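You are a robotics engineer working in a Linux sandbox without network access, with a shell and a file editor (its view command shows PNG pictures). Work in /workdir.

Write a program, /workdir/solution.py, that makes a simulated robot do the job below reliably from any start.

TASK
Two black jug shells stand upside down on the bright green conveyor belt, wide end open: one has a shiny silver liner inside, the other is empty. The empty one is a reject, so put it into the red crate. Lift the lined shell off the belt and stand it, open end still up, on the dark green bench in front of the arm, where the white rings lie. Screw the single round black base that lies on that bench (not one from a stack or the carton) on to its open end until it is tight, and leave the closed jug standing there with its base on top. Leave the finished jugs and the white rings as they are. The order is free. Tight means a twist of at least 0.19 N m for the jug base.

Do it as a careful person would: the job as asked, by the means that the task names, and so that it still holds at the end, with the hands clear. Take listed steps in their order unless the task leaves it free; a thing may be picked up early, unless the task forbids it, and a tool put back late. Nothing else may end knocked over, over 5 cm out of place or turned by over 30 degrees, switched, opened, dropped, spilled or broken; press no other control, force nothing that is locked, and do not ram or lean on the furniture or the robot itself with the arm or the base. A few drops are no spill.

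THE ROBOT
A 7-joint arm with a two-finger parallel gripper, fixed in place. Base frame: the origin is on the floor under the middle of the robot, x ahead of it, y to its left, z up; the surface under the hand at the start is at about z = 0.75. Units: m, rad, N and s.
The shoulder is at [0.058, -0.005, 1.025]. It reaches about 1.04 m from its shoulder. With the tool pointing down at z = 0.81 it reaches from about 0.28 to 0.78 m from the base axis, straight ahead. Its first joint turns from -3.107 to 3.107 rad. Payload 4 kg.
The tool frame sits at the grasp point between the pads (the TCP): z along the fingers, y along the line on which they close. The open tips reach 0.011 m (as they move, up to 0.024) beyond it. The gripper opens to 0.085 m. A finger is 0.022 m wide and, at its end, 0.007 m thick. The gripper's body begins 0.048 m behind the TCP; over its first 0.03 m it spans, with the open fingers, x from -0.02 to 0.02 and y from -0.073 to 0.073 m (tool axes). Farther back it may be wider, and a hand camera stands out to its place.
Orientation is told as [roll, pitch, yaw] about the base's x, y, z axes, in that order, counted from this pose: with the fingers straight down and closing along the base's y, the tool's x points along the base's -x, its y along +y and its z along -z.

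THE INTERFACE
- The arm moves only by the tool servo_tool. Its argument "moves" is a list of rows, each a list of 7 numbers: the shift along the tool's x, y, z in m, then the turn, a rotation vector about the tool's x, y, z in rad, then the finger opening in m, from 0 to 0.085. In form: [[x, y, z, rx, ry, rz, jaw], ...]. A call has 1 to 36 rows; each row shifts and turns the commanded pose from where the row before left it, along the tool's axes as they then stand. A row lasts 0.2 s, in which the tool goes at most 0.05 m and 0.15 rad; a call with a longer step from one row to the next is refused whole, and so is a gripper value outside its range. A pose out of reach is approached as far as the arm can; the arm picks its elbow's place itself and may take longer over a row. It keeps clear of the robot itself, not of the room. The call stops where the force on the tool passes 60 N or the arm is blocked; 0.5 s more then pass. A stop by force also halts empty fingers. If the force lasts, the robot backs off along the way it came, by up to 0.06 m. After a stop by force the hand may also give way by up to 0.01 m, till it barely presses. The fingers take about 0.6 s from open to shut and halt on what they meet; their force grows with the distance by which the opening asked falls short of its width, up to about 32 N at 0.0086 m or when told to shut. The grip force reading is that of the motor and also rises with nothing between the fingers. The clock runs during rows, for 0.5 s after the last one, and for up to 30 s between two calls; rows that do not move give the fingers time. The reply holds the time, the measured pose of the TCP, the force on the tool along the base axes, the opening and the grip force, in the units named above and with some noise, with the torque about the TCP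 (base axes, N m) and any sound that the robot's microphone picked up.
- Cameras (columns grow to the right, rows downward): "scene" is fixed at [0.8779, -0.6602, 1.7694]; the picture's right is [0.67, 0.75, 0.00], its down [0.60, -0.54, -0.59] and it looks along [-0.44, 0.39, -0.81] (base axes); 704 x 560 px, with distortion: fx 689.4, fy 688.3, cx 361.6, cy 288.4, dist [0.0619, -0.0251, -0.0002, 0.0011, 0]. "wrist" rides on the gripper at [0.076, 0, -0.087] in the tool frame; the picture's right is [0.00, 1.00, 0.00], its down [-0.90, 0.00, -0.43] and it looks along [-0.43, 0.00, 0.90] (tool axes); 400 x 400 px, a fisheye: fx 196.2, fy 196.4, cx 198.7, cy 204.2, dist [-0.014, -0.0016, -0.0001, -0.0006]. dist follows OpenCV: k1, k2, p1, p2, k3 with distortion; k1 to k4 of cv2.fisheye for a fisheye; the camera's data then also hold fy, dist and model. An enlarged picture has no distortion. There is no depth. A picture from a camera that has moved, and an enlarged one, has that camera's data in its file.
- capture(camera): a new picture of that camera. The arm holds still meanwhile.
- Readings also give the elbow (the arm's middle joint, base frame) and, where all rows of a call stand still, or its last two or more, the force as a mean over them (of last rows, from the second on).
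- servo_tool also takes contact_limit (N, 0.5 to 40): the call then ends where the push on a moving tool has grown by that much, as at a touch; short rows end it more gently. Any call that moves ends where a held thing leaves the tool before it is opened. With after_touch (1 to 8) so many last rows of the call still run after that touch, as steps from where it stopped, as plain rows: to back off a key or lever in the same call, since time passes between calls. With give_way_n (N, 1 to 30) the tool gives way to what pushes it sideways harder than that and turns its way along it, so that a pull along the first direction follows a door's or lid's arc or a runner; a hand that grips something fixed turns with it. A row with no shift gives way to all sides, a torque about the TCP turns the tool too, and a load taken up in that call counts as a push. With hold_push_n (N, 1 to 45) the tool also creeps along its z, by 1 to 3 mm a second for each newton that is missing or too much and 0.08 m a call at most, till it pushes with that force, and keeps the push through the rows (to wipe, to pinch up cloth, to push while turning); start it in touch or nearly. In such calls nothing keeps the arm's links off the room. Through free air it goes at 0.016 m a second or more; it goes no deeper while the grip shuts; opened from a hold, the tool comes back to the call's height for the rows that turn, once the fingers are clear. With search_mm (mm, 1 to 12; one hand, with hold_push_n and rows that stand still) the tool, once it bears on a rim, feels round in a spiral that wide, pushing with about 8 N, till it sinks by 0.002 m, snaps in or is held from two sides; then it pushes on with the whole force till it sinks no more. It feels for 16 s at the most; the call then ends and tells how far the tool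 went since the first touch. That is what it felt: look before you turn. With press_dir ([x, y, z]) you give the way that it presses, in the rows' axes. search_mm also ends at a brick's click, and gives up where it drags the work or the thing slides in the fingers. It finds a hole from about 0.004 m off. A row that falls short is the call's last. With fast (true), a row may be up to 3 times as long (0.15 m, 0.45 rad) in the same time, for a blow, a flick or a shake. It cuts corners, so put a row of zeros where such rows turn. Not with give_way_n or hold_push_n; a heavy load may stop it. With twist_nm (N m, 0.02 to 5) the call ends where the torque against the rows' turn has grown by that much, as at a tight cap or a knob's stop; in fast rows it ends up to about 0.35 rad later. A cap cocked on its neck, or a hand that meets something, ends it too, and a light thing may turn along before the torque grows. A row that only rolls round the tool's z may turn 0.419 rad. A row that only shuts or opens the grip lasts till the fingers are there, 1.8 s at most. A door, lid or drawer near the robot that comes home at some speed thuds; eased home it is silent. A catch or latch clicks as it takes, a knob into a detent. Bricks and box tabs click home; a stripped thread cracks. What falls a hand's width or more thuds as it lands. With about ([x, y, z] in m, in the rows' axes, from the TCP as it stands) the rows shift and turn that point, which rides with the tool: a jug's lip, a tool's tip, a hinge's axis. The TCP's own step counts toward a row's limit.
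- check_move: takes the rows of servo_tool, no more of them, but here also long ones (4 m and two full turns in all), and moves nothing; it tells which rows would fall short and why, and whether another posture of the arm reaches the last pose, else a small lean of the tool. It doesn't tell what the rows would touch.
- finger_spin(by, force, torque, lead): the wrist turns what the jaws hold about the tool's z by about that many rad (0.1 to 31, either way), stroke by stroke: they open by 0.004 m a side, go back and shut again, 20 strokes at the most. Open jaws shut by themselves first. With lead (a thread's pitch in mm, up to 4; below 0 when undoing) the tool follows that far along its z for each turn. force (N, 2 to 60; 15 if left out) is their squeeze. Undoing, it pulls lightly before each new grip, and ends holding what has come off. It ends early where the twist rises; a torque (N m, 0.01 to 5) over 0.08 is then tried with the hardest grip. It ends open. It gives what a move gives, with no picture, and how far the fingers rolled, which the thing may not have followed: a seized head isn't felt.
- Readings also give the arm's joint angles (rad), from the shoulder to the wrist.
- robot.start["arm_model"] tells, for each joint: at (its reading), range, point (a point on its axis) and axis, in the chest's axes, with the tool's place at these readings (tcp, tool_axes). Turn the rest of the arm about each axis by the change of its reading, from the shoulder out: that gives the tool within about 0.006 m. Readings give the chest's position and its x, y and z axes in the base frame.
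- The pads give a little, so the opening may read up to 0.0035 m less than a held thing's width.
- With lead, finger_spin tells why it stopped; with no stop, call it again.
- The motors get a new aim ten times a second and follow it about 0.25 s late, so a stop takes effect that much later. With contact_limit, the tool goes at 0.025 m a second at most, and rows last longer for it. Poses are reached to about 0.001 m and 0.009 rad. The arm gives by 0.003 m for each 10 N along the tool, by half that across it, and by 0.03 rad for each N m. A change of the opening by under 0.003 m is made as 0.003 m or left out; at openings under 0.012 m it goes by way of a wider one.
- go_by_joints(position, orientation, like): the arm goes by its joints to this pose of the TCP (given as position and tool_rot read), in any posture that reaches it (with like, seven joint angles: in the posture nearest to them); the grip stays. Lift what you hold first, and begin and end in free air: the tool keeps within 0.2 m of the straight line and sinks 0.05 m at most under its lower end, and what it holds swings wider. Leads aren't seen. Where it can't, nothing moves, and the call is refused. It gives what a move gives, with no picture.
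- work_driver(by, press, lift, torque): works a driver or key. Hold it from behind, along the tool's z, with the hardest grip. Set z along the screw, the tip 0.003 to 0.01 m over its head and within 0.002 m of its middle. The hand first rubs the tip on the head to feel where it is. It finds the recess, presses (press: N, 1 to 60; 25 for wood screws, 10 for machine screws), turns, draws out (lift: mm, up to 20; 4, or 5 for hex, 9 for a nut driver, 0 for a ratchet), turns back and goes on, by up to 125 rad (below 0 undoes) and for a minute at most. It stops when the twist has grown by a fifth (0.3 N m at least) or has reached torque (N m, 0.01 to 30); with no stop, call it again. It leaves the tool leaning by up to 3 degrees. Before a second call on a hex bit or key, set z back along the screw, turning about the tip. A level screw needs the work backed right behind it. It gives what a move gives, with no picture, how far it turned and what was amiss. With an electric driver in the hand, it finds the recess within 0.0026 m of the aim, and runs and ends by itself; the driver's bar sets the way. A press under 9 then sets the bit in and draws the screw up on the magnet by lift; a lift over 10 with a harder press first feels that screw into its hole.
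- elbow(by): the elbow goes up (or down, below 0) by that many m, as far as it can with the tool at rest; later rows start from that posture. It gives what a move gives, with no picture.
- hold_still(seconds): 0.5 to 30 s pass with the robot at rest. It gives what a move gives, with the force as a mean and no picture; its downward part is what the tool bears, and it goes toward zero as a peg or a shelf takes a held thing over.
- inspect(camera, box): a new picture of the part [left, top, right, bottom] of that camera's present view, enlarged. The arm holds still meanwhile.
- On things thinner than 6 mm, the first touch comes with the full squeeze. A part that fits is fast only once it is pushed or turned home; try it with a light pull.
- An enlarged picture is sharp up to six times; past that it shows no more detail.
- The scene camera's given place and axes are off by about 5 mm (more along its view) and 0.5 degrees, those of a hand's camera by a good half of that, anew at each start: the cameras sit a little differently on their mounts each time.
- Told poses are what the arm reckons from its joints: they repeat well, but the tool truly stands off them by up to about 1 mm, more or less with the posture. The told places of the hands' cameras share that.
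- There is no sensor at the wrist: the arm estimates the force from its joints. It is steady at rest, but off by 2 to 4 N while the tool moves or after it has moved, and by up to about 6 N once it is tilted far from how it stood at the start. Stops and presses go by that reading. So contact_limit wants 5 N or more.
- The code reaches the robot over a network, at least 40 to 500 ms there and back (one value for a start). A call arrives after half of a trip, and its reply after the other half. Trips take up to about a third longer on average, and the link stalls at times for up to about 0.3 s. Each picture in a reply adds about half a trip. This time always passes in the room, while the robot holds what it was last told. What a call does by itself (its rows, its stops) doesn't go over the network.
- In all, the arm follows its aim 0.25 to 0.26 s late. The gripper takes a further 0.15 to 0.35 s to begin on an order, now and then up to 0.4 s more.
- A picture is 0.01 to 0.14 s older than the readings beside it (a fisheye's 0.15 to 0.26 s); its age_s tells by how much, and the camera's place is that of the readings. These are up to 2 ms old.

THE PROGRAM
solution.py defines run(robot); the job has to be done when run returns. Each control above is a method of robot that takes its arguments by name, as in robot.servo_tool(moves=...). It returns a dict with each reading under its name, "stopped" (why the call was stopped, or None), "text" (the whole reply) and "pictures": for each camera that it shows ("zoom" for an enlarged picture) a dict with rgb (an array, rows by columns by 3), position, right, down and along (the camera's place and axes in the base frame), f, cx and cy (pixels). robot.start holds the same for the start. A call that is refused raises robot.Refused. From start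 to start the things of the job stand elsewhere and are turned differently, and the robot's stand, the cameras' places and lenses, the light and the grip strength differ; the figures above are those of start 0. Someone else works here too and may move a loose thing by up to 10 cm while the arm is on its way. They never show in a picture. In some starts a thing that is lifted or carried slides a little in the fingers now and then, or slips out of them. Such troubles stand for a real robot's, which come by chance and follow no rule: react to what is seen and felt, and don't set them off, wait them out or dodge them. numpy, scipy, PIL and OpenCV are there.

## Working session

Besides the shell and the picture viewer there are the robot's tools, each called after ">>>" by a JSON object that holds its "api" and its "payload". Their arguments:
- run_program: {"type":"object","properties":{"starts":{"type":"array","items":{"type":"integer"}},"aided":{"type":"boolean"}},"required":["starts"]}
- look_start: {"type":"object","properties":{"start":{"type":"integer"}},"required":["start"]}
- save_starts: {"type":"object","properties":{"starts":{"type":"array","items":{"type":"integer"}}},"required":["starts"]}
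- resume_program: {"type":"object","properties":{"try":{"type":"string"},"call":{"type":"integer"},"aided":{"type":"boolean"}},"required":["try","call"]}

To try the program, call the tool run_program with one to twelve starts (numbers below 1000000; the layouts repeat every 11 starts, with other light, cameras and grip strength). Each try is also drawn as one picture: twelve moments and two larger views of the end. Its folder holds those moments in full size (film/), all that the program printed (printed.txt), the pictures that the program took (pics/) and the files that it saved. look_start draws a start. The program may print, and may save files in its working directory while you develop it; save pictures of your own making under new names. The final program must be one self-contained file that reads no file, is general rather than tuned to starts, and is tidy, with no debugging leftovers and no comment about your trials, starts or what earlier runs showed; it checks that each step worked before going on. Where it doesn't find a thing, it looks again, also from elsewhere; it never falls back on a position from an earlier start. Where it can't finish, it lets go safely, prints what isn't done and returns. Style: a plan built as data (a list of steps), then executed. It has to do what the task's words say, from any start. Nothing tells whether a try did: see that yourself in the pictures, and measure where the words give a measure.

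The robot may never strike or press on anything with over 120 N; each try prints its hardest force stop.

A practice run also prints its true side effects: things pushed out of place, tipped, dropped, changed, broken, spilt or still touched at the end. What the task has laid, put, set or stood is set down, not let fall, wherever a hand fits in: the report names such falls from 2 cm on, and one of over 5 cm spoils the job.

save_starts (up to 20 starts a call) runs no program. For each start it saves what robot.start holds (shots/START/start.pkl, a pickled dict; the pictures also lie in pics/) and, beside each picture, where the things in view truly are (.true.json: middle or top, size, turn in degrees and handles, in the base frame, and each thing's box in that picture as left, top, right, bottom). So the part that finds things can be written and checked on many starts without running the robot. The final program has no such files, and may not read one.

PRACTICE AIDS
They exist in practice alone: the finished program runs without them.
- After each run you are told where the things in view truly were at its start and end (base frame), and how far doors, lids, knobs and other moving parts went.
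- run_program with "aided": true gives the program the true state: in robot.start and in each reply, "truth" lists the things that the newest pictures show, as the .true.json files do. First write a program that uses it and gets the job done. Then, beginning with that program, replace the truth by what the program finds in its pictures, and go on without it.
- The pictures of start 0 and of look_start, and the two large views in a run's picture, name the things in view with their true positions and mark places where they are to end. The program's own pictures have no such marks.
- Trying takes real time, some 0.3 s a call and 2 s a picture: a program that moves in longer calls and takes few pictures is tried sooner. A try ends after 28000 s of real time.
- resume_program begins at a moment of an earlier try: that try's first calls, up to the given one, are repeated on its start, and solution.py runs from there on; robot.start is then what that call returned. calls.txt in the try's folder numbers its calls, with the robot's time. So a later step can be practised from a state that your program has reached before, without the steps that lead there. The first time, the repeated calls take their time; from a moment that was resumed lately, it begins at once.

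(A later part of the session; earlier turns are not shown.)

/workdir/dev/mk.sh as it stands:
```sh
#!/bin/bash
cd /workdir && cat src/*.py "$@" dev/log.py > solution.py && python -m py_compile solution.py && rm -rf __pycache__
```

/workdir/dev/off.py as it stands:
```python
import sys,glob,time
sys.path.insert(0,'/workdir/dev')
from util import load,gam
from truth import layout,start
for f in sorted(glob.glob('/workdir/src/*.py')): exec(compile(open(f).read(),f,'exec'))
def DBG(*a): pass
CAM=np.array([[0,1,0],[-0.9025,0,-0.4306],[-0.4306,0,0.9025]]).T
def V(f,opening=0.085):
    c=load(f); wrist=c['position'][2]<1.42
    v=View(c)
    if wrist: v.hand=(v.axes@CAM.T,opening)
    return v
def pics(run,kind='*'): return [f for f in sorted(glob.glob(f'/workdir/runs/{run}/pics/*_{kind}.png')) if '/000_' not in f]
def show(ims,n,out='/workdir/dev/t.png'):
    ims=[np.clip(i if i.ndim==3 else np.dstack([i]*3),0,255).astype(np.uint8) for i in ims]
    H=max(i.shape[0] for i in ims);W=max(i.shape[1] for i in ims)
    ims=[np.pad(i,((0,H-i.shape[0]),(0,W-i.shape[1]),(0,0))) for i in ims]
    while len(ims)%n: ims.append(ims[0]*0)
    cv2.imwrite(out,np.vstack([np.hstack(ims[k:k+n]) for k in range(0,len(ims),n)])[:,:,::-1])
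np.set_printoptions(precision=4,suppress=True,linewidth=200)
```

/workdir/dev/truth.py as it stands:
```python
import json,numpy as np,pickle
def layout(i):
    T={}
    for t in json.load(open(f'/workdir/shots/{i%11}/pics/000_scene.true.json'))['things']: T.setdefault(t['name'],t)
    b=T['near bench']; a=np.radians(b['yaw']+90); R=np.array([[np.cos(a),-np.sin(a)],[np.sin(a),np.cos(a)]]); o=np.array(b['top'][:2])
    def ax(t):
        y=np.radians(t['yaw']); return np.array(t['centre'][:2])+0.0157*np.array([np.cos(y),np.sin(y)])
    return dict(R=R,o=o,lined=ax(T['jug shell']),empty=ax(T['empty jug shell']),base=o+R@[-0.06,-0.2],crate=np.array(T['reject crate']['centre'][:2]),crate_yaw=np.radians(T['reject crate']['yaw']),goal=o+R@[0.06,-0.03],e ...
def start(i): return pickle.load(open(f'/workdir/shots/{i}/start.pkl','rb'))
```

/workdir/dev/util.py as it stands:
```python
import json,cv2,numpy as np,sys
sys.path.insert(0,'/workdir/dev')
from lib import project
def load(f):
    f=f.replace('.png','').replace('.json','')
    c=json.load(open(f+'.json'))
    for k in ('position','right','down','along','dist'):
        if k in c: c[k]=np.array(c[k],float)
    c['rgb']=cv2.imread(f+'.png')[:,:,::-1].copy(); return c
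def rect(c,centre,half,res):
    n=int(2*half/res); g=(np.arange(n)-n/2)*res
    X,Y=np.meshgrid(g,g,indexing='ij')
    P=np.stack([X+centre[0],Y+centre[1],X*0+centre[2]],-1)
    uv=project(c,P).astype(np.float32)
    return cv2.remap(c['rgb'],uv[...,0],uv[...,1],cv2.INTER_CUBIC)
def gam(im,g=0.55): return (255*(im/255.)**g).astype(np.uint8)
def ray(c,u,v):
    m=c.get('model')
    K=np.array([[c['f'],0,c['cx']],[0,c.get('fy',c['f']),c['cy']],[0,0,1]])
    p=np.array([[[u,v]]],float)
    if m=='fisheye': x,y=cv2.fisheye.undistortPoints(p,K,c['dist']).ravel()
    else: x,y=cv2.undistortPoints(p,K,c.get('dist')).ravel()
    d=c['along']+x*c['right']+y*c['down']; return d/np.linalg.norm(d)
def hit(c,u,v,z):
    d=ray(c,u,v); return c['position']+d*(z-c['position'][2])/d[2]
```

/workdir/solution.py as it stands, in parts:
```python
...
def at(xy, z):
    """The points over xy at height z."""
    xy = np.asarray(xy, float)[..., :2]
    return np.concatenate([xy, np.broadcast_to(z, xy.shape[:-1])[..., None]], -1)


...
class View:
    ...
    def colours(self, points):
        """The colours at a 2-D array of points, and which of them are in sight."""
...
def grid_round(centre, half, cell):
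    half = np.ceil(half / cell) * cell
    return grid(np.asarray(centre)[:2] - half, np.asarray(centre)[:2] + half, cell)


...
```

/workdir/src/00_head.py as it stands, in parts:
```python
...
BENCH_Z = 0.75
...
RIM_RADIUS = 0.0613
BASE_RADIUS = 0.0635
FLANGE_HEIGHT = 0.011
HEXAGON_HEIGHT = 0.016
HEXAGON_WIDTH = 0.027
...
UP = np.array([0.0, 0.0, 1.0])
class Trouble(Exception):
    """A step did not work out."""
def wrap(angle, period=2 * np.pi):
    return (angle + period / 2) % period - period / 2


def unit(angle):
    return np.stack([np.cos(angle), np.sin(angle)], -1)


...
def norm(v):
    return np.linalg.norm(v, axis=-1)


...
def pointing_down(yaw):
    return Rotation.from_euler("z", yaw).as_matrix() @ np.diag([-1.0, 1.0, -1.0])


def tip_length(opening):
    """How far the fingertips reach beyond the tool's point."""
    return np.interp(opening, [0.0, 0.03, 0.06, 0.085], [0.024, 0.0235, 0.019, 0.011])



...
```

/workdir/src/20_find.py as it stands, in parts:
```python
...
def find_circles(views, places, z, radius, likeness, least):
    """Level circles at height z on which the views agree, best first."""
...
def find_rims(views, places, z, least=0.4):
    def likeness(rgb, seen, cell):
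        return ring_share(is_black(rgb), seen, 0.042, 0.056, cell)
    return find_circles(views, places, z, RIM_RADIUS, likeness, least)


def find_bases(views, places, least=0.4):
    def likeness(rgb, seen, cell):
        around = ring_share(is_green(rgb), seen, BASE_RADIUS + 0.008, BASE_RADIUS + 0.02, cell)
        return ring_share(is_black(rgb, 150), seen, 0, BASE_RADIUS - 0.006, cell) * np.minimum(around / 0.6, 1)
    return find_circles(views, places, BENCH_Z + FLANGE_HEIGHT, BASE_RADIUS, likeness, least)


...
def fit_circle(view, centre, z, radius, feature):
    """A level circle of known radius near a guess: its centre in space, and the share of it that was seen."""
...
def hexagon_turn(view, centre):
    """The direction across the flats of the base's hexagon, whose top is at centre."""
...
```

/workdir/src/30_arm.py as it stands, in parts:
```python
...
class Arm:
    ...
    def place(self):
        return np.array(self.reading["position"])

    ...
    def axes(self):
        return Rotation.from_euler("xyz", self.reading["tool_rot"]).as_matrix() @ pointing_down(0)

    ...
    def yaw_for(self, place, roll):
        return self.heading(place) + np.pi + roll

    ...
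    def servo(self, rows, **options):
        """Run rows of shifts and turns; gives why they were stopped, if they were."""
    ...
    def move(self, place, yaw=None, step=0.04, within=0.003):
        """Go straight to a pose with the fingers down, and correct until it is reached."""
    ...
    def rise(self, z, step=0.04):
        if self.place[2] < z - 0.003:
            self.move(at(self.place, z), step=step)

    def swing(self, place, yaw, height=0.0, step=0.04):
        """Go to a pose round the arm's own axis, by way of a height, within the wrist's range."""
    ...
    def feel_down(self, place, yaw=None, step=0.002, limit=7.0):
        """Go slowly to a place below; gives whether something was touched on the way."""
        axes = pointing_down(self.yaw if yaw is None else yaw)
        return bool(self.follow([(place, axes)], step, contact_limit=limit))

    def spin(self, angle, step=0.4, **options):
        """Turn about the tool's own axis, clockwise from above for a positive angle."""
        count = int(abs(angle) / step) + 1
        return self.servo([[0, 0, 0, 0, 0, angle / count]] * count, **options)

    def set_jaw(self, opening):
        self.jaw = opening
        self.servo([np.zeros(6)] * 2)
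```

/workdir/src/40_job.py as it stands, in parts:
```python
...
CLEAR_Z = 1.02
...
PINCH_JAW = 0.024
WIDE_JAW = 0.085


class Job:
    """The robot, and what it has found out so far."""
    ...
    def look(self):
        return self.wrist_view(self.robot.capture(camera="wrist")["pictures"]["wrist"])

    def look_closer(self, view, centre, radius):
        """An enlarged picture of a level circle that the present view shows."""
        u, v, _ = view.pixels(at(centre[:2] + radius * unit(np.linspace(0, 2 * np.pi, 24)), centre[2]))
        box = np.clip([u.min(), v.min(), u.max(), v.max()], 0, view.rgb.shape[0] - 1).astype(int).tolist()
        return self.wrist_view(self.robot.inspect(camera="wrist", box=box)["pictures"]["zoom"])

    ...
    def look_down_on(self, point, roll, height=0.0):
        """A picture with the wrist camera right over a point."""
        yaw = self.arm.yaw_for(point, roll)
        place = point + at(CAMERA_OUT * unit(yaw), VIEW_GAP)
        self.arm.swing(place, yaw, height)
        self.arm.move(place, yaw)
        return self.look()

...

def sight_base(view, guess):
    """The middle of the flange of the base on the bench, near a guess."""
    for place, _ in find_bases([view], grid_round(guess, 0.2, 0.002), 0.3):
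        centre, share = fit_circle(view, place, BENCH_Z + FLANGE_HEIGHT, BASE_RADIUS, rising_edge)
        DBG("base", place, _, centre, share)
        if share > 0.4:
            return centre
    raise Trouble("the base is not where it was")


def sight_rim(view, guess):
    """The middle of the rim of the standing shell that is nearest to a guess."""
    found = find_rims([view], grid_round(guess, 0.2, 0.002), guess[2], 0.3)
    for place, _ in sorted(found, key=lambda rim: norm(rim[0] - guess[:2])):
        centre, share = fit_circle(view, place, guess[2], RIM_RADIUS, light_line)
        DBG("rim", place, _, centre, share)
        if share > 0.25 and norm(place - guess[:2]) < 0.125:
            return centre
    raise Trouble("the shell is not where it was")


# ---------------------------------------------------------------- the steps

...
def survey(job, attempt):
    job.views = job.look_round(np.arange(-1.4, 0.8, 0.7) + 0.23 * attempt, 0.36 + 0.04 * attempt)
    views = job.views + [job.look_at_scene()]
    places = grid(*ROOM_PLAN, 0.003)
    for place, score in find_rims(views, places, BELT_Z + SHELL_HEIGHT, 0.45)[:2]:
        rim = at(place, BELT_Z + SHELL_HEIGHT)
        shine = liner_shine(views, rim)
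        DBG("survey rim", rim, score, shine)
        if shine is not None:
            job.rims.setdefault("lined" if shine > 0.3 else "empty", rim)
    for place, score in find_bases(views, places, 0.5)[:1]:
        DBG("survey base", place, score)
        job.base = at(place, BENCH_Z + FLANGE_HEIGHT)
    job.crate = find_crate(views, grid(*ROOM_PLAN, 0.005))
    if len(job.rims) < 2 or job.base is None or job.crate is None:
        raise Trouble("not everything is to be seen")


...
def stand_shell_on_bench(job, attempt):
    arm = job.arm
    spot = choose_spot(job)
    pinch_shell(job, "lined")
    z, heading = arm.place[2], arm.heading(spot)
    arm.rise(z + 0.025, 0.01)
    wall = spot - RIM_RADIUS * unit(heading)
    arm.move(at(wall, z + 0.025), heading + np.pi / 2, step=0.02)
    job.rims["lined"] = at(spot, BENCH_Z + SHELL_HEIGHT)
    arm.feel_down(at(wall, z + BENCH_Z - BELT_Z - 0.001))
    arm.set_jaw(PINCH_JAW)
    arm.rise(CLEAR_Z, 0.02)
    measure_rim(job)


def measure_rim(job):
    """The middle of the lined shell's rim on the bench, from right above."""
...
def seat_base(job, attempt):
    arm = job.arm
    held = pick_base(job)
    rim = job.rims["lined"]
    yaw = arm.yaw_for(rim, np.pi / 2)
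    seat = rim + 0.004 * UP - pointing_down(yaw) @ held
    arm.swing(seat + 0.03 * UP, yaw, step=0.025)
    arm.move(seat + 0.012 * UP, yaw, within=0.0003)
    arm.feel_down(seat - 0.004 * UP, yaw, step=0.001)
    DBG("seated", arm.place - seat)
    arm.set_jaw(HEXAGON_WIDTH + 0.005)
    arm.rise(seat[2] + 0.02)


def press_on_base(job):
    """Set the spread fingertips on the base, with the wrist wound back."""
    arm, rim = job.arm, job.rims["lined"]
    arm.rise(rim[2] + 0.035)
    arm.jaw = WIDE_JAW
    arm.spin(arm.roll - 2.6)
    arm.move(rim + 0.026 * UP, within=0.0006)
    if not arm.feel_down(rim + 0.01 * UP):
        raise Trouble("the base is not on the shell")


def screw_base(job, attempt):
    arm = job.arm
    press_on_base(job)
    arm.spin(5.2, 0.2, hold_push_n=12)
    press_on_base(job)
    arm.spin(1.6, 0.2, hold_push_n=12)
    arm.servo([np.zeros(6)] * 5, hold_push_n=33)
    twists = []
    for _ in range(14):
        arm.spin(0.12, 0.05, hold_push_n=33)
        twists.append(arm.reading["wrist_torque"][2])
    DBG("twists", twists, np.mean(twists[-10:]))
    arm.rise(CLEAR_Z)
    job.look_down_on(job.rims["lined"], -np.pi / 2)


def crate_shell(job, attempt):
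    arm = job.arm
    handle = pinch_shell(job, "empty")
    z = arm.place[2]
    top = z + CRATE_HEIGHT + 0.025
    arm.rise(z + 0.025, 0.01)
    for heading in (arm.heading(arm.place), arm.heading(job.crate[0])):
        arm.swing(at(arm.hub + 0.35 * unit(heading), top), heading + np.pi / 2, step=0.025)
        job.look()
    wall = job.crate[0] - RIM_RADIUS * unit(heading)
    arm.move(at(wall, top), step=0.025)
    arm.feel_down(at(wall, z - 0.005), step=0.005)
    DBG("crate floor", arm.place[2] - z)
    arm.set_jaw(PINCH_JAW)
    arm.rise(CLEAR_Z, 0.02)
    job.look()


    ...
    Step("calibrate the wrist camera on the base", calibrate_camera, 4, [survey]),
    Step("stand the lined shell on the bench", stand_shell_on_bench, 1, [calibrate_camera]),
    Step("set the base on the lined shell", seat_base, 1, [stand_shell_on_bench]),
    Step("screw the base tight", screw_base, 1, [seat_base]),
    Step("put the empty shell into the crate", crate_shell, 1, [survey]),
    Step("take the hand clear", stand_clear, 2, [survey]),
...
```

```bash
cd /workdir && grep -n "0.031\|0\.033" -B2 -A3 dev/e2.py runs/00[3-5]_start2/solution.py | cut -c1-200 | head -50; cat > dev/t3.py <<'E'
exec(open('/workdir/dev/off.py').read())
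ims=[]
for run,c,sh in (('012_start2',[0.3467,-0.4003],[0.0023,0.0005,0.0036]),('012_start6',[0.0338,-0.4598],[0.0035,0.0029,-0.0037])):
    z=pics(run,'zoom')[-1]; v=V(z); v.eye=v.eye+v.hand[0]@sh
    ims.append(gam(v.rgb))
    G=grid_round(c,0.03,0.00015); rgb,_=v.colours(at(G,0.766)); im=gam(rgb).copy()
    for r in (0.0135,0.0155,0.026): cv2.circle(im,(200,200),int(r/0.00015),(255,0,0),1)
    ims.append(im)
    w=pics(run,'wrist'); k=[f for f in w if f>z][0]; ims.append(gam(V(k).rgb))
show(ims,3)
E
python dev/t3.py
```

```text
dev/e2.py-19-    a.grip(0.024); look();weigh()
dev/e2.py-20-    a.go(Q+[0,0,0.06],down(np.pi/2),step=0.02); look()
dev/e2.py:21:    a.go([0.348,-0.4,1.0],down(np.pi/2),jaw=0.031)
dev/e2.py-22-    a.go(B+[0,0,0.035],down(np.pi/2)); look(); weigh()
dev/e2.py-23-    a.go(B+[0,0,0.03],down(np.pi/2)); a.zoom('wrist',B,50)
dev/e2.py-24-    a.go(B+[0,0,0.008],down(np.pi/2),step=0.002,contact_limit=5); look(); weigh();a.zoom('wrist',B,50)
--
runs/004_start2/solution.py-81-    a.grip(0.024); look();weigh()
runs/004_start2/solution.py-82-    a.go(Q+[0,0,0.06],down(np.pi/2),step=0.02); look()
runs/004_start2/solution.py:83:    a.go([0.348,-0.4,1.0],down(np.pi/2),jaw=0.031)
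runs/004_start2/solution.py-84-    a.go(B+[0,0,0.035],down(np.pi/2)); look(); weigh()
runs/004_start2/solution.py-85-    a.go(B+[0,0,0.03],down(np.pi/2)); a.zoom('wrist',B,50)
runs/004_start2/solution.py-86-    a.go(B+[0,0,0.008],down(np.pi/2),step=0.002,contact_limit=5); look(); weigh();a.zoom('wrist',B,50)
```

View /workdir/dev/t.png

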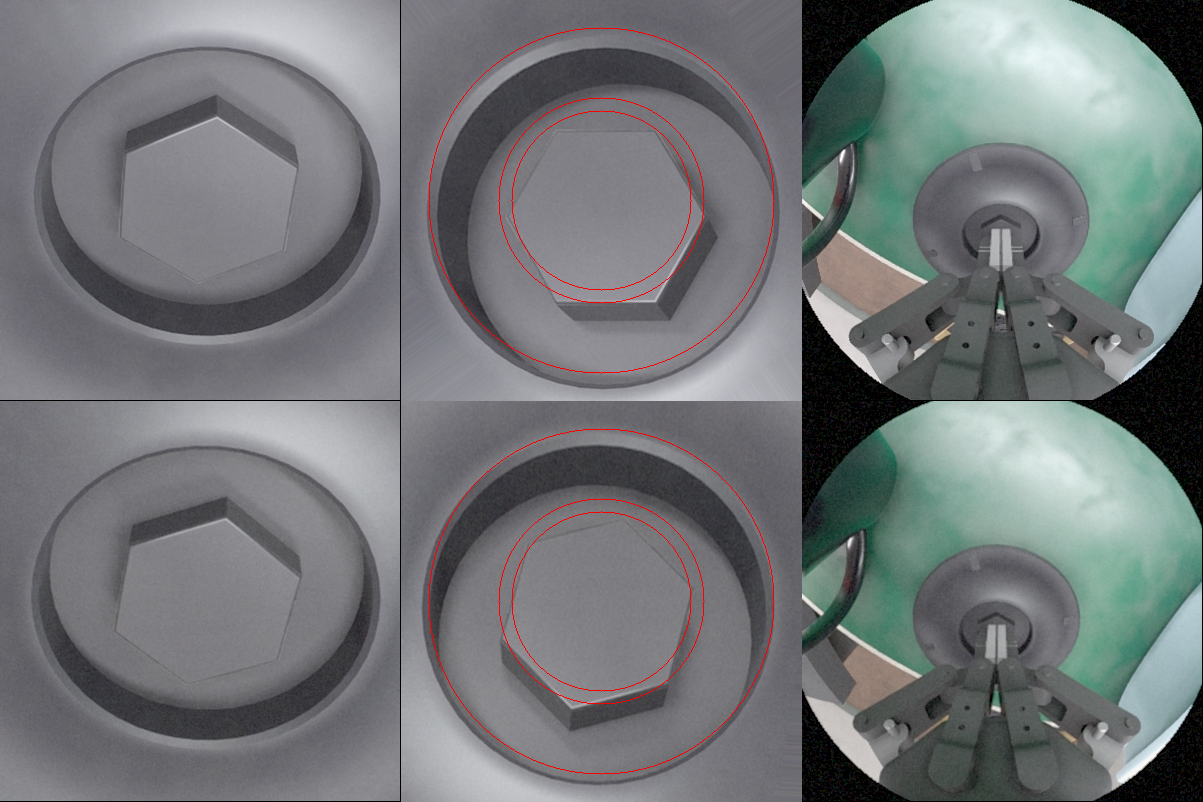

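```bash
cd /workdir && cat > dev/res.py <<'E'

def resumed(robot, jaw, shift):
    r = robot.hold_still(seconds=0.5); r['arm_model'] = {'point': [[0.06, 0.0, 0]]}; robot.start = r
    job = Job(robot); job.arm.jaw = jaw; job.camera_shift = np.array(shift)
    return job, job.arm
E
cat > dev/x.py <<'E'
def run(robot):
    job, arm = resumed(robot, 0.085, [0.0023,0.0005,0.0036])
    c = np.array([0.3467,-0.4003]); yaw=-2.618; y=unit(yaw+np.pi/2); x=unit(yaw)
    for jaw in (0.029,0.0305,0.032):
        arm.set_jaw(0.05); arm.set_jaw(jaw)
        for d in (0,0.8,1.6,2.4,-0.8,-1.6):
            p=c+y*d/1000
            arm.move(at(p,0.7925),yaw)
            s=arm.feel_down(at(p,0.776),yaw,step=0.001)
            T=[t['centre'] for t in arm.reading['truth'] if t['name']=='jug base' and t['tilt']<90]
            print(jaw,arm.opening,d,'y',round((arm.place[:2]-c)@y*1000,1),'x',round((arm.place[:2]-c)@x*1000,1),'z',arm.place[2],arm.reading['ft_force'][2],T)
            arm.move(at(arm.place,0.7925),yaw)
E
dev/mk.sh dev/res.py dev/x.py
```

```text
(no output)
```

>>> {"api": "resume_program", "payload": {"try": "012_start2", "call": 46, "aided": true}}

```text
start 2: the program ran to its end; ended at 190 s after 61 calls; force stops 0; side effects: none; picture: runs/013_start2/film.png
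truly, at the start (base frame, m): empty jug shell middle [0.725, 0.136, 0.848], turned -90.0 degrees; reject crate middle [0.346, 0.302, 0.82], turned 89.0 degrees; jug shell middle [0.72, -0.065, 0.848], turned 60.0 degrees; near bench top [0.408, -0.2, 0.75], turned -90.0 degrees; jug base middle [0.348, -0.4, 0.758], turned -90.0 degrees; pressure screw middle [0.348, -0.4, 0.758], turned to 0.0 degrees (shut 0.0, open 900.0); silicone seal ring middle [0.34, -0.115, 0.752], turned -90.0 degrees
truly, at the end (base frame, m): empty jug shell middle [0.725, 0.136, 0.848], turned -90.0 degrees; reject crate middle [0.346, 0.302, 0.82], turned 89.0 degrees; jug shell middle [0.369, -0.251, 0.845], turned 27.0 degrees; near bench top [0.408, -0.2, 0.75], turned -90.0 degrees; jug base middle [0.348, -0.4, 0.758], turned -90.0 degrees; pressure screw middle [0.348, -0.4, 0.757], turned to 0.0 degrees (shut 0.0, open 900.0); jug shell's liner middle [0.383, -0.244, 0.852], turned -133.0 degrees; jug stopper middle [0.405, -0.593, 0.786], turned -90.0 degrees; plastic basin middle [0.444, -0.708, 0.804], turned -90.0 degrees; jug base middle [0.682, -0.368, 0.761], turned -31.0 degrees; vacuum jug middle [0.668, -0.36, 0.855], turned -31.0 degrees; vacuum jug's liner middle [0.682, -0.368, 0.847], turned 68.0 degrees; jug base middle [0.68, -0.515, 0.761], turned -63.0 degrees; vacuum jug middle [0.673, -0.5, 0.855], turned -63.0 degrees; vacuum jug's liner middle [0.68, -0.515, 0.847], turned 105.0 degrees; label sheet middle [0.425, -0.749, 0.842], its own corners [[0.282, -0.615, 0.876], [0.292, -0.911, 0.879], [0.583, -0.882, 0.878], [0.558, -0.585, 0.829]], 100% lying open
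truly, parts that move: pressure screw turns from 0 (shut) to 900 (open) degrees: 0 at the start, 0 to 0 on the way, 0 at the end
0.029 0.0292 0 y 0.4 x -0.6 z 0.7833 1.4 [[0.348, -0.4, 0.758]]
0.029 0.0292 0.8 y 1.0 x 0.6 z 0.7836 0.5 [[0.348, -0.4, 0.758]]
0.029 0.0292 1.6 y 1.7 x 0.1 z 0.7835 0.1 [[0.348, -0.4, 0.758]]
0.029 0.0292 2.4 y 2.1 x 0.4 z 0.7835 1.3 [[0.348, -0.4, 0.758]]
0.029 0.0292 -0.8 y -0.3 x -0.6 z 0.7878 -0.5 [[0.348, -0.4, 0.758]]
0.029 0.0296 -1.6 y -1.9 x 0.4 z 0.7893 1.5 [[0.348, -0.4, 0.758]]
0.0305 0.0304 0 y -0.2 x 0.5 z 0.7888 0.2 [[0.348, -0.4, 0.758]]
0.0305 0.0304 0.8 y 1.3 x -0.1 z 0.7832 -0.4 [[0.348, -0.4, 0.758]]
0.0305 0.0304 1.6 y 1.7 x -0.3 z 0.7836 1.6 [[0.348, -0.4, 0.758]]
0.0305 0.0304 2.4 y 2.0 x 0.3 z 0.7836 2.0 [[0.348, -0.4, 0.758]]
0.0305 0.0304 -0.8 y -0.1 x -0.2 z 0.7834 2.4 [[0.348, -0.4, 0.758]]
0.0305 0.0304 -1.6 y -0.9 x -0.1 z 0.787 1.4 [[0.347, -0.4, 0.758]]
0.032 0.0324 0 y 0.7 x 0.0 z 0.7865 -0.7 [[0.347, -0.4, 0.758]]
0.032 0.0324 0.8 y 1.7 x -0.0 z 0.7886 -0.3 [[0.347, -0.4, 0.758]]
0.032 0.0324 1.6 y 1.0 x -0.5 z 0.7834 0.6 [[0.348, -0.4, 0.758]]
0.032 0.0324 2.4 y 3.0 x -0.4 z 0.7887 -1.1 [[0.348, -0.4, 0.758]]
0.032 0.0324 -0.8 y -0.8 x -0.4 z 0.7892 0.3 [[0.348, -0.4, 0.758]]
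0.032 0.0324 -1.6 y -1.4 x 0.1 z 0.7891 -0.1 [[0.348, -0.4, 0.758]]
```

```bash
cd /workdir && cat > dev/x.py <<'E'
def run(robot):
    job, arm = resumed(robot, 0.085, [0.0023,0.0005,0.0036])
    c = np.array([0.3467,-0.4003]); yaw=-2.618; y=unit(yaw+np.pi/2); x=unit(yaw)
    arm.set_jaw(0.03); p=c+y*0.0011
    arm.move(at(p,0.7925),yaw); arm.feel_down(at(p,0.784),yaw,step=0.001); print(arm.place)
    arm.set_jaw(0.0); print(arm.place,arm.opening,arm.reading['ft_force'])
    held=arm.axes.T@(at(c,0.761)-arm.place)
    def inhand():
        view=job.look(); g=arm.place+arm.axes@held
        for v in (view,job.look_closer(view,g,0.075)):
            cc,s=fit_circle(v,g,g[2],BASE_RADIUS,rising_edge); print('held',(held*1000).round(1),(arm.axes.T@(cc-arm.place)*1000).round(2),s)
    inhand()
    arm.rise(0.81,0.01); inhand()
    rim=np.array([0.38255,-0.24365,0.94]); yaw=-2.219; y=unit(yaw+np.pi/2); x=unit(yaw)
    arm.swing(at(rim,1.0),yaw,step=0.025); inhand()
    for dx,dy in ((0,0),(0,1),(0,2),(0,3),(0,-1),(0,-2),(1,1),(2,1),(3,1),(-1,1),(-2,1),(-3,1)):
        p=rim[:2]+(x*dx+y*dy)/1000
        arm.move(at(p,0.982),yaw)
        arm.feel_down(at(p,0.96),yaw,step=0.001)
        T=[(t['centre'],t['tilt']) for t in arm.reading['truth'] if t['name'] in('jug base','jug shell') and t['tilt']<90]
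        print(dx,dy,'x',round((arm.place-rim)[:2]@x*1000,1),'y',round((arm.place-rim)[:2]@y*1000,1),'z',arm.place[2],arm.reading['ft_force'],arm.opening,T)
        arm.move(at(arm.place,0.984),yaw,step=0.005)
    inhand()
E
dev/mk.sh dev/res.py dev/x.py
```

```text
(no output)
```

>>> {"api": "resume_program", "payload": {"try": "012_start2", "call": 46, "aided": true}}

```text
start 2: the program ran to its end; ended at 186 s after 51 calls; force stops 0; side effects: base screw is still touched; picture: runs/014_start2/film.png
truly, at the start (base frame, m): empty jug shell middle [0.725, 0.136, 0.848], turned -90.0 degrees; reject crate middle [0.346, 0.302, 0.82], turned 89.0 degrees; jug shell middle [0.72, -0.065, 0.848], turned 60.0 degrees; near bench top [0.408, -0.2, 0.75], turned -90.0 degrees; jug base middle [0.348, -0.4, 0.758], turned -90.0 degrees; pressure screw middle [0.348, -0.4, 0.758], turned to 0.0 degrees (shut 0.0, open 900.0); silicone seal ring middle [0.34, -0.115, 0.752], turned -90.0 degrees
truly, at the end (base frame, m): empty jug shell middle [0.725, 0.136, 0.848], turned -90.0 degrees; reject crate middle [0.346, 0.302, 0.82], turned 89.0 degrees; jug shell middle [0.371, -0.247, 0.845], turned 27.0 degrees; jug base middle [0.386, -0.24, 0.958], turned -67.0 degrees; pressure screw middle [0.386, -0.24, 0.957], turned to 0.3 degrees (shut 0.0, open 900.0); jug shell's liner middle [0.387, -0.241, 0.852], turned -134.0 degrees; silicone seal ring middle [0.34, -0.115, 0.752], turned -90.0 degrees; silicone seal ring middle [0.682, -0.368, 0.925], turned 68.0 degrees; vacuum jug middle [0.668, -0.36, 0.855], turned -31.0 degrees; silicone seal ring middle [0.503, -0.018, 0.752], turned -50.0 degrees; vacuum jug's liner middle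 [0.682, -0.368, 0.847], turned 68.0 degrees; silicone seal ring middle [0.31, 0.031, 0.752], turned -70.0 degrees; jug base middle [0.682, -0.368, 0.761], turned -31.0 degrees; silicone seal ring middle [0.68, -0.515, 0.925], turned 105.0 degrees; jug stopper middle [0.405, -0.593, 0.786], turned -90.0 degrees; vacuum jug middle [0.673, -0.5, 0.855], turned -63.0 degrees
truly, parts that move: pressure screw turns from 0 (shut) to 900 (open) degrees: 0 at the start, 0 to 0.3 on the way, 0.3 at the end
[ 0.347  -0.4014  0.7845]
[ 0.3471 -0.4014  0.7843] 0.0272 [-3.6, 0.4, 1.7]
held [ 0.2 -1.1 23.3] [ 0.39 -0.58 23.5 ] 0.49444444444444446
held [ 0.2 -1.1 23.3] [ 0.2  -0.31 23.42] 0.4888888888888889
held [ 0.2 -1.1 23.3] [ 0.79 -0.2  23.65] 0.49444444444444446
held [ 0.2 -1.1 23.3] [ 0.62 -0.1  23.71] 0.4888888888888889
held [ 0.2 -1.1 23.3] [ 0.51 -0.26 23.02] 0.45555555555555555
held [ 0.2 -1.1 23.3] [ 0.38 -0.11 23.08] 0.43333333333333335
0 0 x -0.0 y 0.9 z 0.9677 [-2.5, 1.1, 0.7] 0.0272 [([0.37, -0.25, 0.845], 0), ([0.384, -0.243, 0.942], 0)]
0 1 x -0.4 y 1.3 z 0.9678 [-2.6, 0.3, 0.8] 0.0272 [([0.37, -0.25, 0.845], 0), ([0.384, -0.243, 0.942], 0)]
0 2 x -0.1 y 2.6 z 0.973 [-3.7, 1.4, -0.9] 0.0268 [([0.368, -0.249, 0.845], 0), ([0.385, -0.244, 0.947], 1)]
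0 3 x 0.6 y 3.8 z 0.9729 [-1.8, 0.4, -0.1] 0.0268 [([0.369, -0.248, 0.845], 0), ([0.386, -0.245, 0.947], 2)]
0 -1 x 0.3 y -0.5 z 0.9675 [-1.8, 3.1, -0.5] 0.0268 [([0.368, -0.249, 0.845], 0), ([0.383, -0.242, 0.942], 0)]
0 -2 x 0.4 y -2.6 z 0.9676 [-2.0, -1.3, 0.3] 0.0268 [([0.366, -0.248, 0.845], 0), ([0.381, -0.241, 0.942], 0)]
1 1 x 0.6 y 2.0 z 0.9715 [-1.2, -0.5, 1.4] 0.0268 [([0.369, -0.249, 0.845], 0), ([0.384, -0.244, 0.946], 3)]
2 1 x 1.9 y 1.9 z 0.9717 [-3.4, 1.8, 2.6] 0.0268 [([0.369, -0.249, 0.845], 0), ([0.383, -0.245, 0.946], 3)]
3 1 x 2.5 y 0.4 z 0.972 [-1.7, 1.5, -0.4] 0.0268 [([0.369, -0.249, 0.845], 0), ([0.382, -0.245, 0.946], 3)]
-1 1 x -0.5 y 0.7 z 0.9674 [-1.6, 0.6, 0.9] 0.0272 [([0.37, -0.249, 0.845], 0), ([0.384, -0.242, 0.942], 0)]
-2 1 x -0.7 y 1.5 z 0.9675 [-1.9, 0.6, -0.3] 0.0268 [([0.37, -0.25, 0.845], 0), ([0.384, -0.242, 0.942], 0)]
-3 1 x -3.1 y 0.4 z 0.9676 [-2.0, 1.4, 1.6] 0.0268 [([0.371, -0.247, 0.845], 0), ([0.385, -0.24, 0.942], 0)]
held [ 0.2 -1.1 23.3] [ 0.6  -0.67 22.98] 0.48333333333333334
held [ 0.2 -1.1 23.3] [ 0.49 -0.52 23.1 ] 0.48333333333333334
```

```bash
cd /workdir && python - <<'E'
s=open('src/20_find.py').read()
s=s.replace("def find_bases(views, places, least=0.4):","def find_bases(views, places, z, least=0.4):").replace("return find_circles(views, places, BENCH_Z + FLANGE_HEIGHT, BASE_RADIUS, likeness, least)","return find_circles(views, places, z, BASE_RADIUS, likeness, least)")
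open('src/20_find.py','w').write(s)
s=open('src/40_job.py').read()
a=s.index("def sight_base"); b=s.index("# ---------------------------------------------------------------- the steps")
s=s[:a]+'''def sight_base(view, guess):
    """The middle of the base's flange, near a guess."""
    for place, _ in find_bases([view], grid_round(guess, 0.2, 0.002), guess[2], 0.3):
        centre, share = fit_circle(view, place, guess[2], BASE_RADIUS, rising_edge)
        DBG("base", place, _, centre, share)
        if share > 0.35:
            return centre
    raise Trouble("the base is not where it was")


def sight_rim(view, guess):
    """The middle of the rim of the standing shell that is nearest to a guess."""
    found = find_rims([view], grid_round(guess, 0.2, 0.002), guess[2], 0.3)
    for place, _ in sorted(found, key=lambda rim: norm(rim[0] - guess[:2])):
        centre, share = fit_circle(view, place, guess[2], RIM_RADIUS, light_line)
        DBG("rim", place, _, centre, share)
        if share > 0.25 and norm(place - guess[:2]) < 0.125:
            return centre
    raise Trouble("the shell is not where it was")


'''+s[b:]
s=s.replace("find_bases(views, places, 0.5)","find_bases(views, places, BENCH_Z + FLANGE_HEIGHT, 0.5)")
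a=s.index("    measure_rim(job)\n"); b=s.index("def crate_shell")
s=s[:a]+'''    rim = job.rims["lined"]
    job.rims["lined"] = at(sight_rim(job.look_down_on(rim, -np.pi / 2), rim), rim[2])


def pick_base(job):
    """Take the base by the hexagon in its recess."""
    arm = job.arm
    arm.jaw = WIDE_JAW
    job.base = at(sight_base(job.look_down_on(job.base, -np.pi / 2), job.base), job.base[2])
    for _ in range(4):
        hexagon, yaw = at(job.base, BENCH_Z + HEXAGON_HEIGHT), arm.yaw
        arm.move(hexagon + 0.04 * UP, yaw)
        view = job.look()
        job.base = at(sight_base(view, job.base), job.base[2])
        if norm(job.base[:2] - hexagon[:2]) < 0.006:
            break
    hexagon = at(job.base, hexagon[2])
    flats, clearness = hexagon_turn(job.look_closer(view, hexagon, 0.03), hexagon)
    DBG("hexagon", flats, clearness)
    yaw += wrap(flats - np.pi / 2 - yaw, np.pi / 3)
    arm.jaw = HEXAGON_JAW
    for aside in (0.0, 0.0012, -0.0012, 0.0024, -0.0024):
        over = hexagon + at(aside * unit(yaw + np.pi / 2), tip_length(HEXAGON_JAW))
        arm.move(over + 0.003 * UP, yaw, within=0.0008)
        arm.feel_down(over - 0.0062 * UP, yaw, step=0.001)
        if arm.place[2] < over[2] - 0.0045:
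            break
        arm.move(at(arm.place, over[2] + 0.003), yaw)
    else:
        raise Trouble("the fingers do not get into the base's recess")
    arm.set_jaw(0.0)
    if abs(arm.opening - HEXAGON_WIDTH) > 0.003:
        raise Trouble("the base's hexagon is not between the fingers")


def base_in_hand(job, view):
    """The middle of the held base's flange, in the tool's frame."""
    arm = job.arm
    guess = arm.place - tip_length(HEXAGON_WIDTH) * UP
    centre, share = fit_circle(view, guess, guess[2], BASE_RADIUS, rising_edge)
    DBG("held", arm.axes.T @ (centre - arm.place), share)
    if share < 0.25 or arm.opening < 0.02:
        raise Trouble("the base does not sit in the fingers")
    return arm.axes.T @ (centre - arm.place) * [1, 0, 1]


def seat_base(job, attempt):
    arm, rim = job.arm, job.rims["lined"]
    pick_base(job)
    arm.rise(arm.place[2] + 0.015, 0.005)
    base_in_hand(job, job.look())
    yaw = arm.yaw_for(rim, -np.pi / 2)
    arm.swing(rim + at(0.11 * unit(yaw), 0.06), yaw, step=0.025)
    view = job.look()
    held = base_in_hand(job, view)
    rim = job.rims["lined"] = at(sight_rim(view, rim), rim[2])
    seat = rim + SEATED_FLANGE * UP - pointing_down(yaw) @ held
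    for aside in [np.zeros(2), *(0.002 * unit(np.radians([0, 180, 90, 270]))), *(0.004 * unit(np.arange(6.0)))]:
        arm.move(seat + at(aside, 0.012), yaw, step=0.025, within=0.001)
        touched = arm.feel_down(seat + at(aside, -0.006), yaw, step=0.001)
        DBG("seated", arm.place - seat, touched)
        if arm.place[2] < seat[2] + 0.002:
            break
        arm.rise(seat[2] + 0.012, 0.005)
    else:
        raise Trouble("the base does not go into the shell")
    arm.set_jaw(HEXAGON_JAW + 0.001)
    arm.rise(seat[2] + 0.025, 0.01)


def press_on_base(job):
    """Set the spread fingertips on the base, with the wrist wound back; gives the height of its flange."""
    arm = job.arm
    arm.jaw = WIDE_JAW
    for _ in range(3):
        rim = job.rims["lined"]
        arm.swing(rim + 0.05 * UP, arm.yaw_for(rim, WRIST_RANGE))
        flange = sight_base(job.look(), rim + 0.003 * UP)
        job.rims["lined"] = at(flange, rim[2])
        if norm(flange[:2] - rim[:2]) < 0.01:
            break
    arm.move(flange + 0.022 * UP, within=0.001)
    arm.feel_down(flange + 0.01 * UP)
    return flange[2]


def screw_base(job, attempt):
    arm = job.arm
    first = press_on_base(job)
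    arm.spin(2 * WRIST_RANGE, 0.2, hold_push_n=12)
    twists = []
    for stroke in range(3):
        arm.rise(0.99)
        press_on_base(job)
        arm.servo([np.zeros(6)] * 5, hold_push_n=33)
        while arm.roll > -WRIST_RANGE and not (len(twists) > 9 and np.mean(twists[-10:]) > 0.25):
            arm.spin(0.1 if sum(twists[-2:]) > 0.3 else 0.29, 0.1, hold_push_n=33)
            twists.append(arm.reading["wrist_torque"][2])
        DBG("twists", twists, np.mean(twists[-10:]))
        if np.mean(twists[-10:]) > 0.25:
            break
    arm.rise(CLEAR_Z)
    last = sight_base(job.look_down_on(job.rims["lined"], -np.pi / 2), job.rims["lined"])
    DBG("sink", first - last[2])


'''+s[b:]
s=s.replace("WIDE_JAW = 0.085\n","HEXAGON_JAW = 0.03\nWIDE_JAW = 0.085\nWRIST_RANGE = 2.6\nSEATED_FLANGE = 0.0044\n")
s=s.replace("stand_shell_on_bench, 1,","stand_shell_on_bench, 3,").replace("seat_base, 1,","seat_base, 3,").replace("crate_shell, 1,","crate_shell, 3,")
s=s.replace('''        arm.move(hexagon + 0.04 * UP, yaw)''','''        arm.move(hexagon + 0.04 * UP, yaw)''')
open('src/40_job.py','w').write(s)
E
dev/mk.sh
```

```text
(no output)
```

>>> {"api": "run_program", "payload": {"starts": [0,1,3,6], "aided": true}}

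```text
start 0: the program ran to its end; ended at 191 s after 103 calls; force stops 0; side effects: empty shell was dragged, not carried; picture: runs/015_start0/film.png
truly, at the start (base frame, m): empty jug shell middle [0.68, -0.346, 0.848], turned -135.0 degrees; reject crate middle [0.537, 0.018, 0.82], turned -142.0 degrees; jug shell middle [0.534, -0.484, 0.848], turned 15.0 degrees; near bench top [0.218, -0.359, 0.75], turned -135.0 degrees; silicone seal ring middle [0.23, -0.252, 0.752], turned -135.0 degrees
truly, at the end (base frame, m): empty jug shell middle [0.753, -0.327, 0.848], turned -137.0 degrees; reject crate middle [0.537, 0.018, 0.82], turned -142.0 degrees; jug shell middle [0.19, -0.399, 0.845], turned -40.0 degrees; near bench top [0.218, -0.359, 0.75], turned -135.0 degrees; jug base middle [0.203, -0.409, 0.938], turned -126.0 degrees; pressure screw middle [0.203, -0.409, 0.938], turned to 0.0 degrees (shut 0.0, open 900.0); silicone seal ring middle [0.414, -0.297, 0.752], turned -95.0 degrees
truly, parts that move: pressure screw turns from 0 (shut) to 900 (open) degrees: 0 at the start, 0 to 0 on the way, 0 at the end
Trying to screw the base tight: stopped in row 2: the held thing left the tool; the commanded pose is now the measured one
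Not done: screw the base tight
Trying to put the empty shell into the crate: the shell is not where it was
Trying to put the empty shell into the crate: the shell is not where it was
Trying to put the empty shell into the crate: the shell is not where it was
Not done: put the empty shell into the crate

start 1: the program ran to its end; ended at 115 s after 73 calls; force stops 3, the hardest at 68 N; side effects: none; picture: runs/015_start1/film.png
truly, at the start (base frame, m): empty jug shell middle [0.675, 0.236, 0.848], turned -90.0 degrees; reject crate middle [0.332, 0.404, 0.82], turned 69.0 degrees; jug shell middle [0.67, 0.035, 0.848], turned 60.0 degrees; near bench top [0.358, -0.1, 0.75], turned -90.0 degrees; silicone seal ring middle [0.632, -0.268, 0.925], turned 68.0 degrees; vacuum jug middle [0.618, -0.26, 0.855], turned -31.0 degrees; vacuum jug's liner middle [0.632, -0.268, 0.847], turned 68.0 degrees; silicone seal ring middle [0.63, -0.415, 0.925], turned 105.0 degrees; jug base middle [0.298, -0.3, 0.758], turned -90.0 degrees; pressure screw middle [0.298, -0.3, 0.758], turned to 0.0 degrees (shut 0.0, open 900.0); vacuum jug middle [0.623, -0.4, 0.855], turned -63.0 degrees; vacuum jug's liner middle [0.63, -0.415, 0.847], turned 105.0 degrees; silicone seal ring middle [0.765, -0.274, 0.925], turned -6.0 degrees; silicone seal ring middle [0.29, -0.015, 0.752], turned -90.0 degrees; jug base middle [0.632, -0.268, 0.761], turned -31.0 degrees; vacuum jug middle [0.756, -0.262, 0.855], turned -53.0 degrees
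truly, at the end (base frame, m): empty jug shell middle [0.326, 0.414, 0.849], turned -54.0 degrees; reject crate middle [0.332, 0.404, 0.82], turned 69.0 degrees; jug shell middle [0.368, -0.158, 0.845], turned 28.0 degrees; near bench top [0.358, -0.1, 0.75], turned -90.0 degrees; jug shell's liner middle [0.382, -0.15, 0.852], turned -132.0 degrees; silicone seal ring middle [0.632, -0.268, 0.925], turned 68.0 degrees
truly, parts that move: pressure screw turns from 0 (shut) to 900 (open) degrees: 0 at the start, 0 to 0 on the way, 0 at the end
Trying to set the base on the lined shell: stopped in row 1: the force on the tool passed its limit at 68 N (the readings are from after the stop); the commanded pose is now the measured one
Trying to set the base on the lined shell: stopped in row 1: the force on the tool passed its limit at 68 N (the readings are from after the stop); the commanded pose is now the measured one
Trying to set the base on the lined shell: stopped in row 1: the force on the tool passed its limit at 67 N (the readings are from after the stop); the commanded pose is now the measured one
Not done: set the base on the lined shell
Not done: screw the base tight

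start 3: the program ran to its end; ended at 178 s after 102 calls; force stops 0; side effects: none; picture: runs/015_start3/film.png
truly, at the start (base frame, m): empty jug shell middle [0.675, 0.236, 0.848], turned -90.0 degrees; reject crate middle [0.305, 0.45, 0.82], turned 90.0 degrees; jug shell middle [0.67, 0.035, 0.848], turned 60.0 degrees; near bench top [0.358, -0.1, 0.75], turned -90.0 degrees; silicone seal ring middle [0.632, -0.268, 0.925], turned 68.0 degrees
truly, at the end (base frame, m): empty jug shell middle [0.3, 0.447, 0.849], turned -49.0 degrees; reject crate middle [0.305, 0.45, 0.82], turned 90.0 degrees; jug shell middle [0.374, -0.146, 0.845], turned 1.0 degrees; jug base middle [0.39, -0.146, 0.938], turned -85.0 degrees; pressure screw middle [0.39, -0.146, 0.938], turned to 0.0 degrees (shut 0.0, open 900.0); silicone seal ring middle [0.632, -0.268, 0.925], turned 68.0 degrees; silicone seal ring middle [0.453, 0.082, 0.752], turned -50.0 degrees
truly, parts that move: pressure screw turns from 0 (shut) to 900 (open) degrees: 0 at the start, 0 to 0 on the way, 0 at the end
Trying to screw the base tight: stopped in row 2: the held thing left the tool; the commanded pose is now the measured one
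Not done: screw the base tight

start 6: the program ran to its end; ended at 134 s after 74 calls; force stops 3, the hardest at 77 N; side effects: none; picture: runs/015_start6/film.png
truly, at the start (base frame, m): empty jug shell middle [0.68, -0.346, 0.848], turned -135.0 degrees; reject crate middle [0.565, -0.008, 0.82], turned 60.0 degrees; jug shell middle [0.534, -0.484, 0.848], turned 15.0 degrees; near bench top [0.218, -0.359, 0.75], turned -135.0 degrees; silicone seal ring middle [0.313, -0.126, 0.752], turned -115.0 degrees
truly, at the end (base frame, m): empty jug shell middle [0.803, -0.379, 0.805], turned -108.0 degrees; reject crate middle [0.565, -0.008, 0.82], turned 60.0 degrees; jug shell middle [0.168, -0.372, 0.845], turned -15.0 degrees; near bench top [0.218, -0.359, 0.75], turned -135.0 degrees; silicone seal ring middle [0.414, -0.297, 0.752], turned -95.0 degrees
truly, parts that move: pressure screw turns from 0 (shut) to 900 (open) degrees: 0 at the start, 0 to 0 on the way, 0 at the end
Trying to set the base on the lined shell: stopped in row 11: the force on the tool passed its limit at 66 N (the readings are from after the stop); the commanded pose is now the measured one
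Trying to set the base on the lined shell: stopped in row 7: the force on the tool passed its limit at 77 N (the readings are from after the stop); the commanded pose is now the measured one
Trying to set the base on the lined shell: stopped in row 7: the force on the tool passed its limit at 76 N (the readings are from after the stop); the commanded pose is now the measured one
Not done: set the base on the lined shell
Not done: screw the base tight
Trying to put the empty shell into the crate: stopped in row 4: the held thing left the tool; the commanded pose is now the measured one
Trying to put the empty shell into the crate: the shell is not where it was
Trying to put the empty shell into the crate: the shell is not where it was
Not done: put the empty shell into the crate
```

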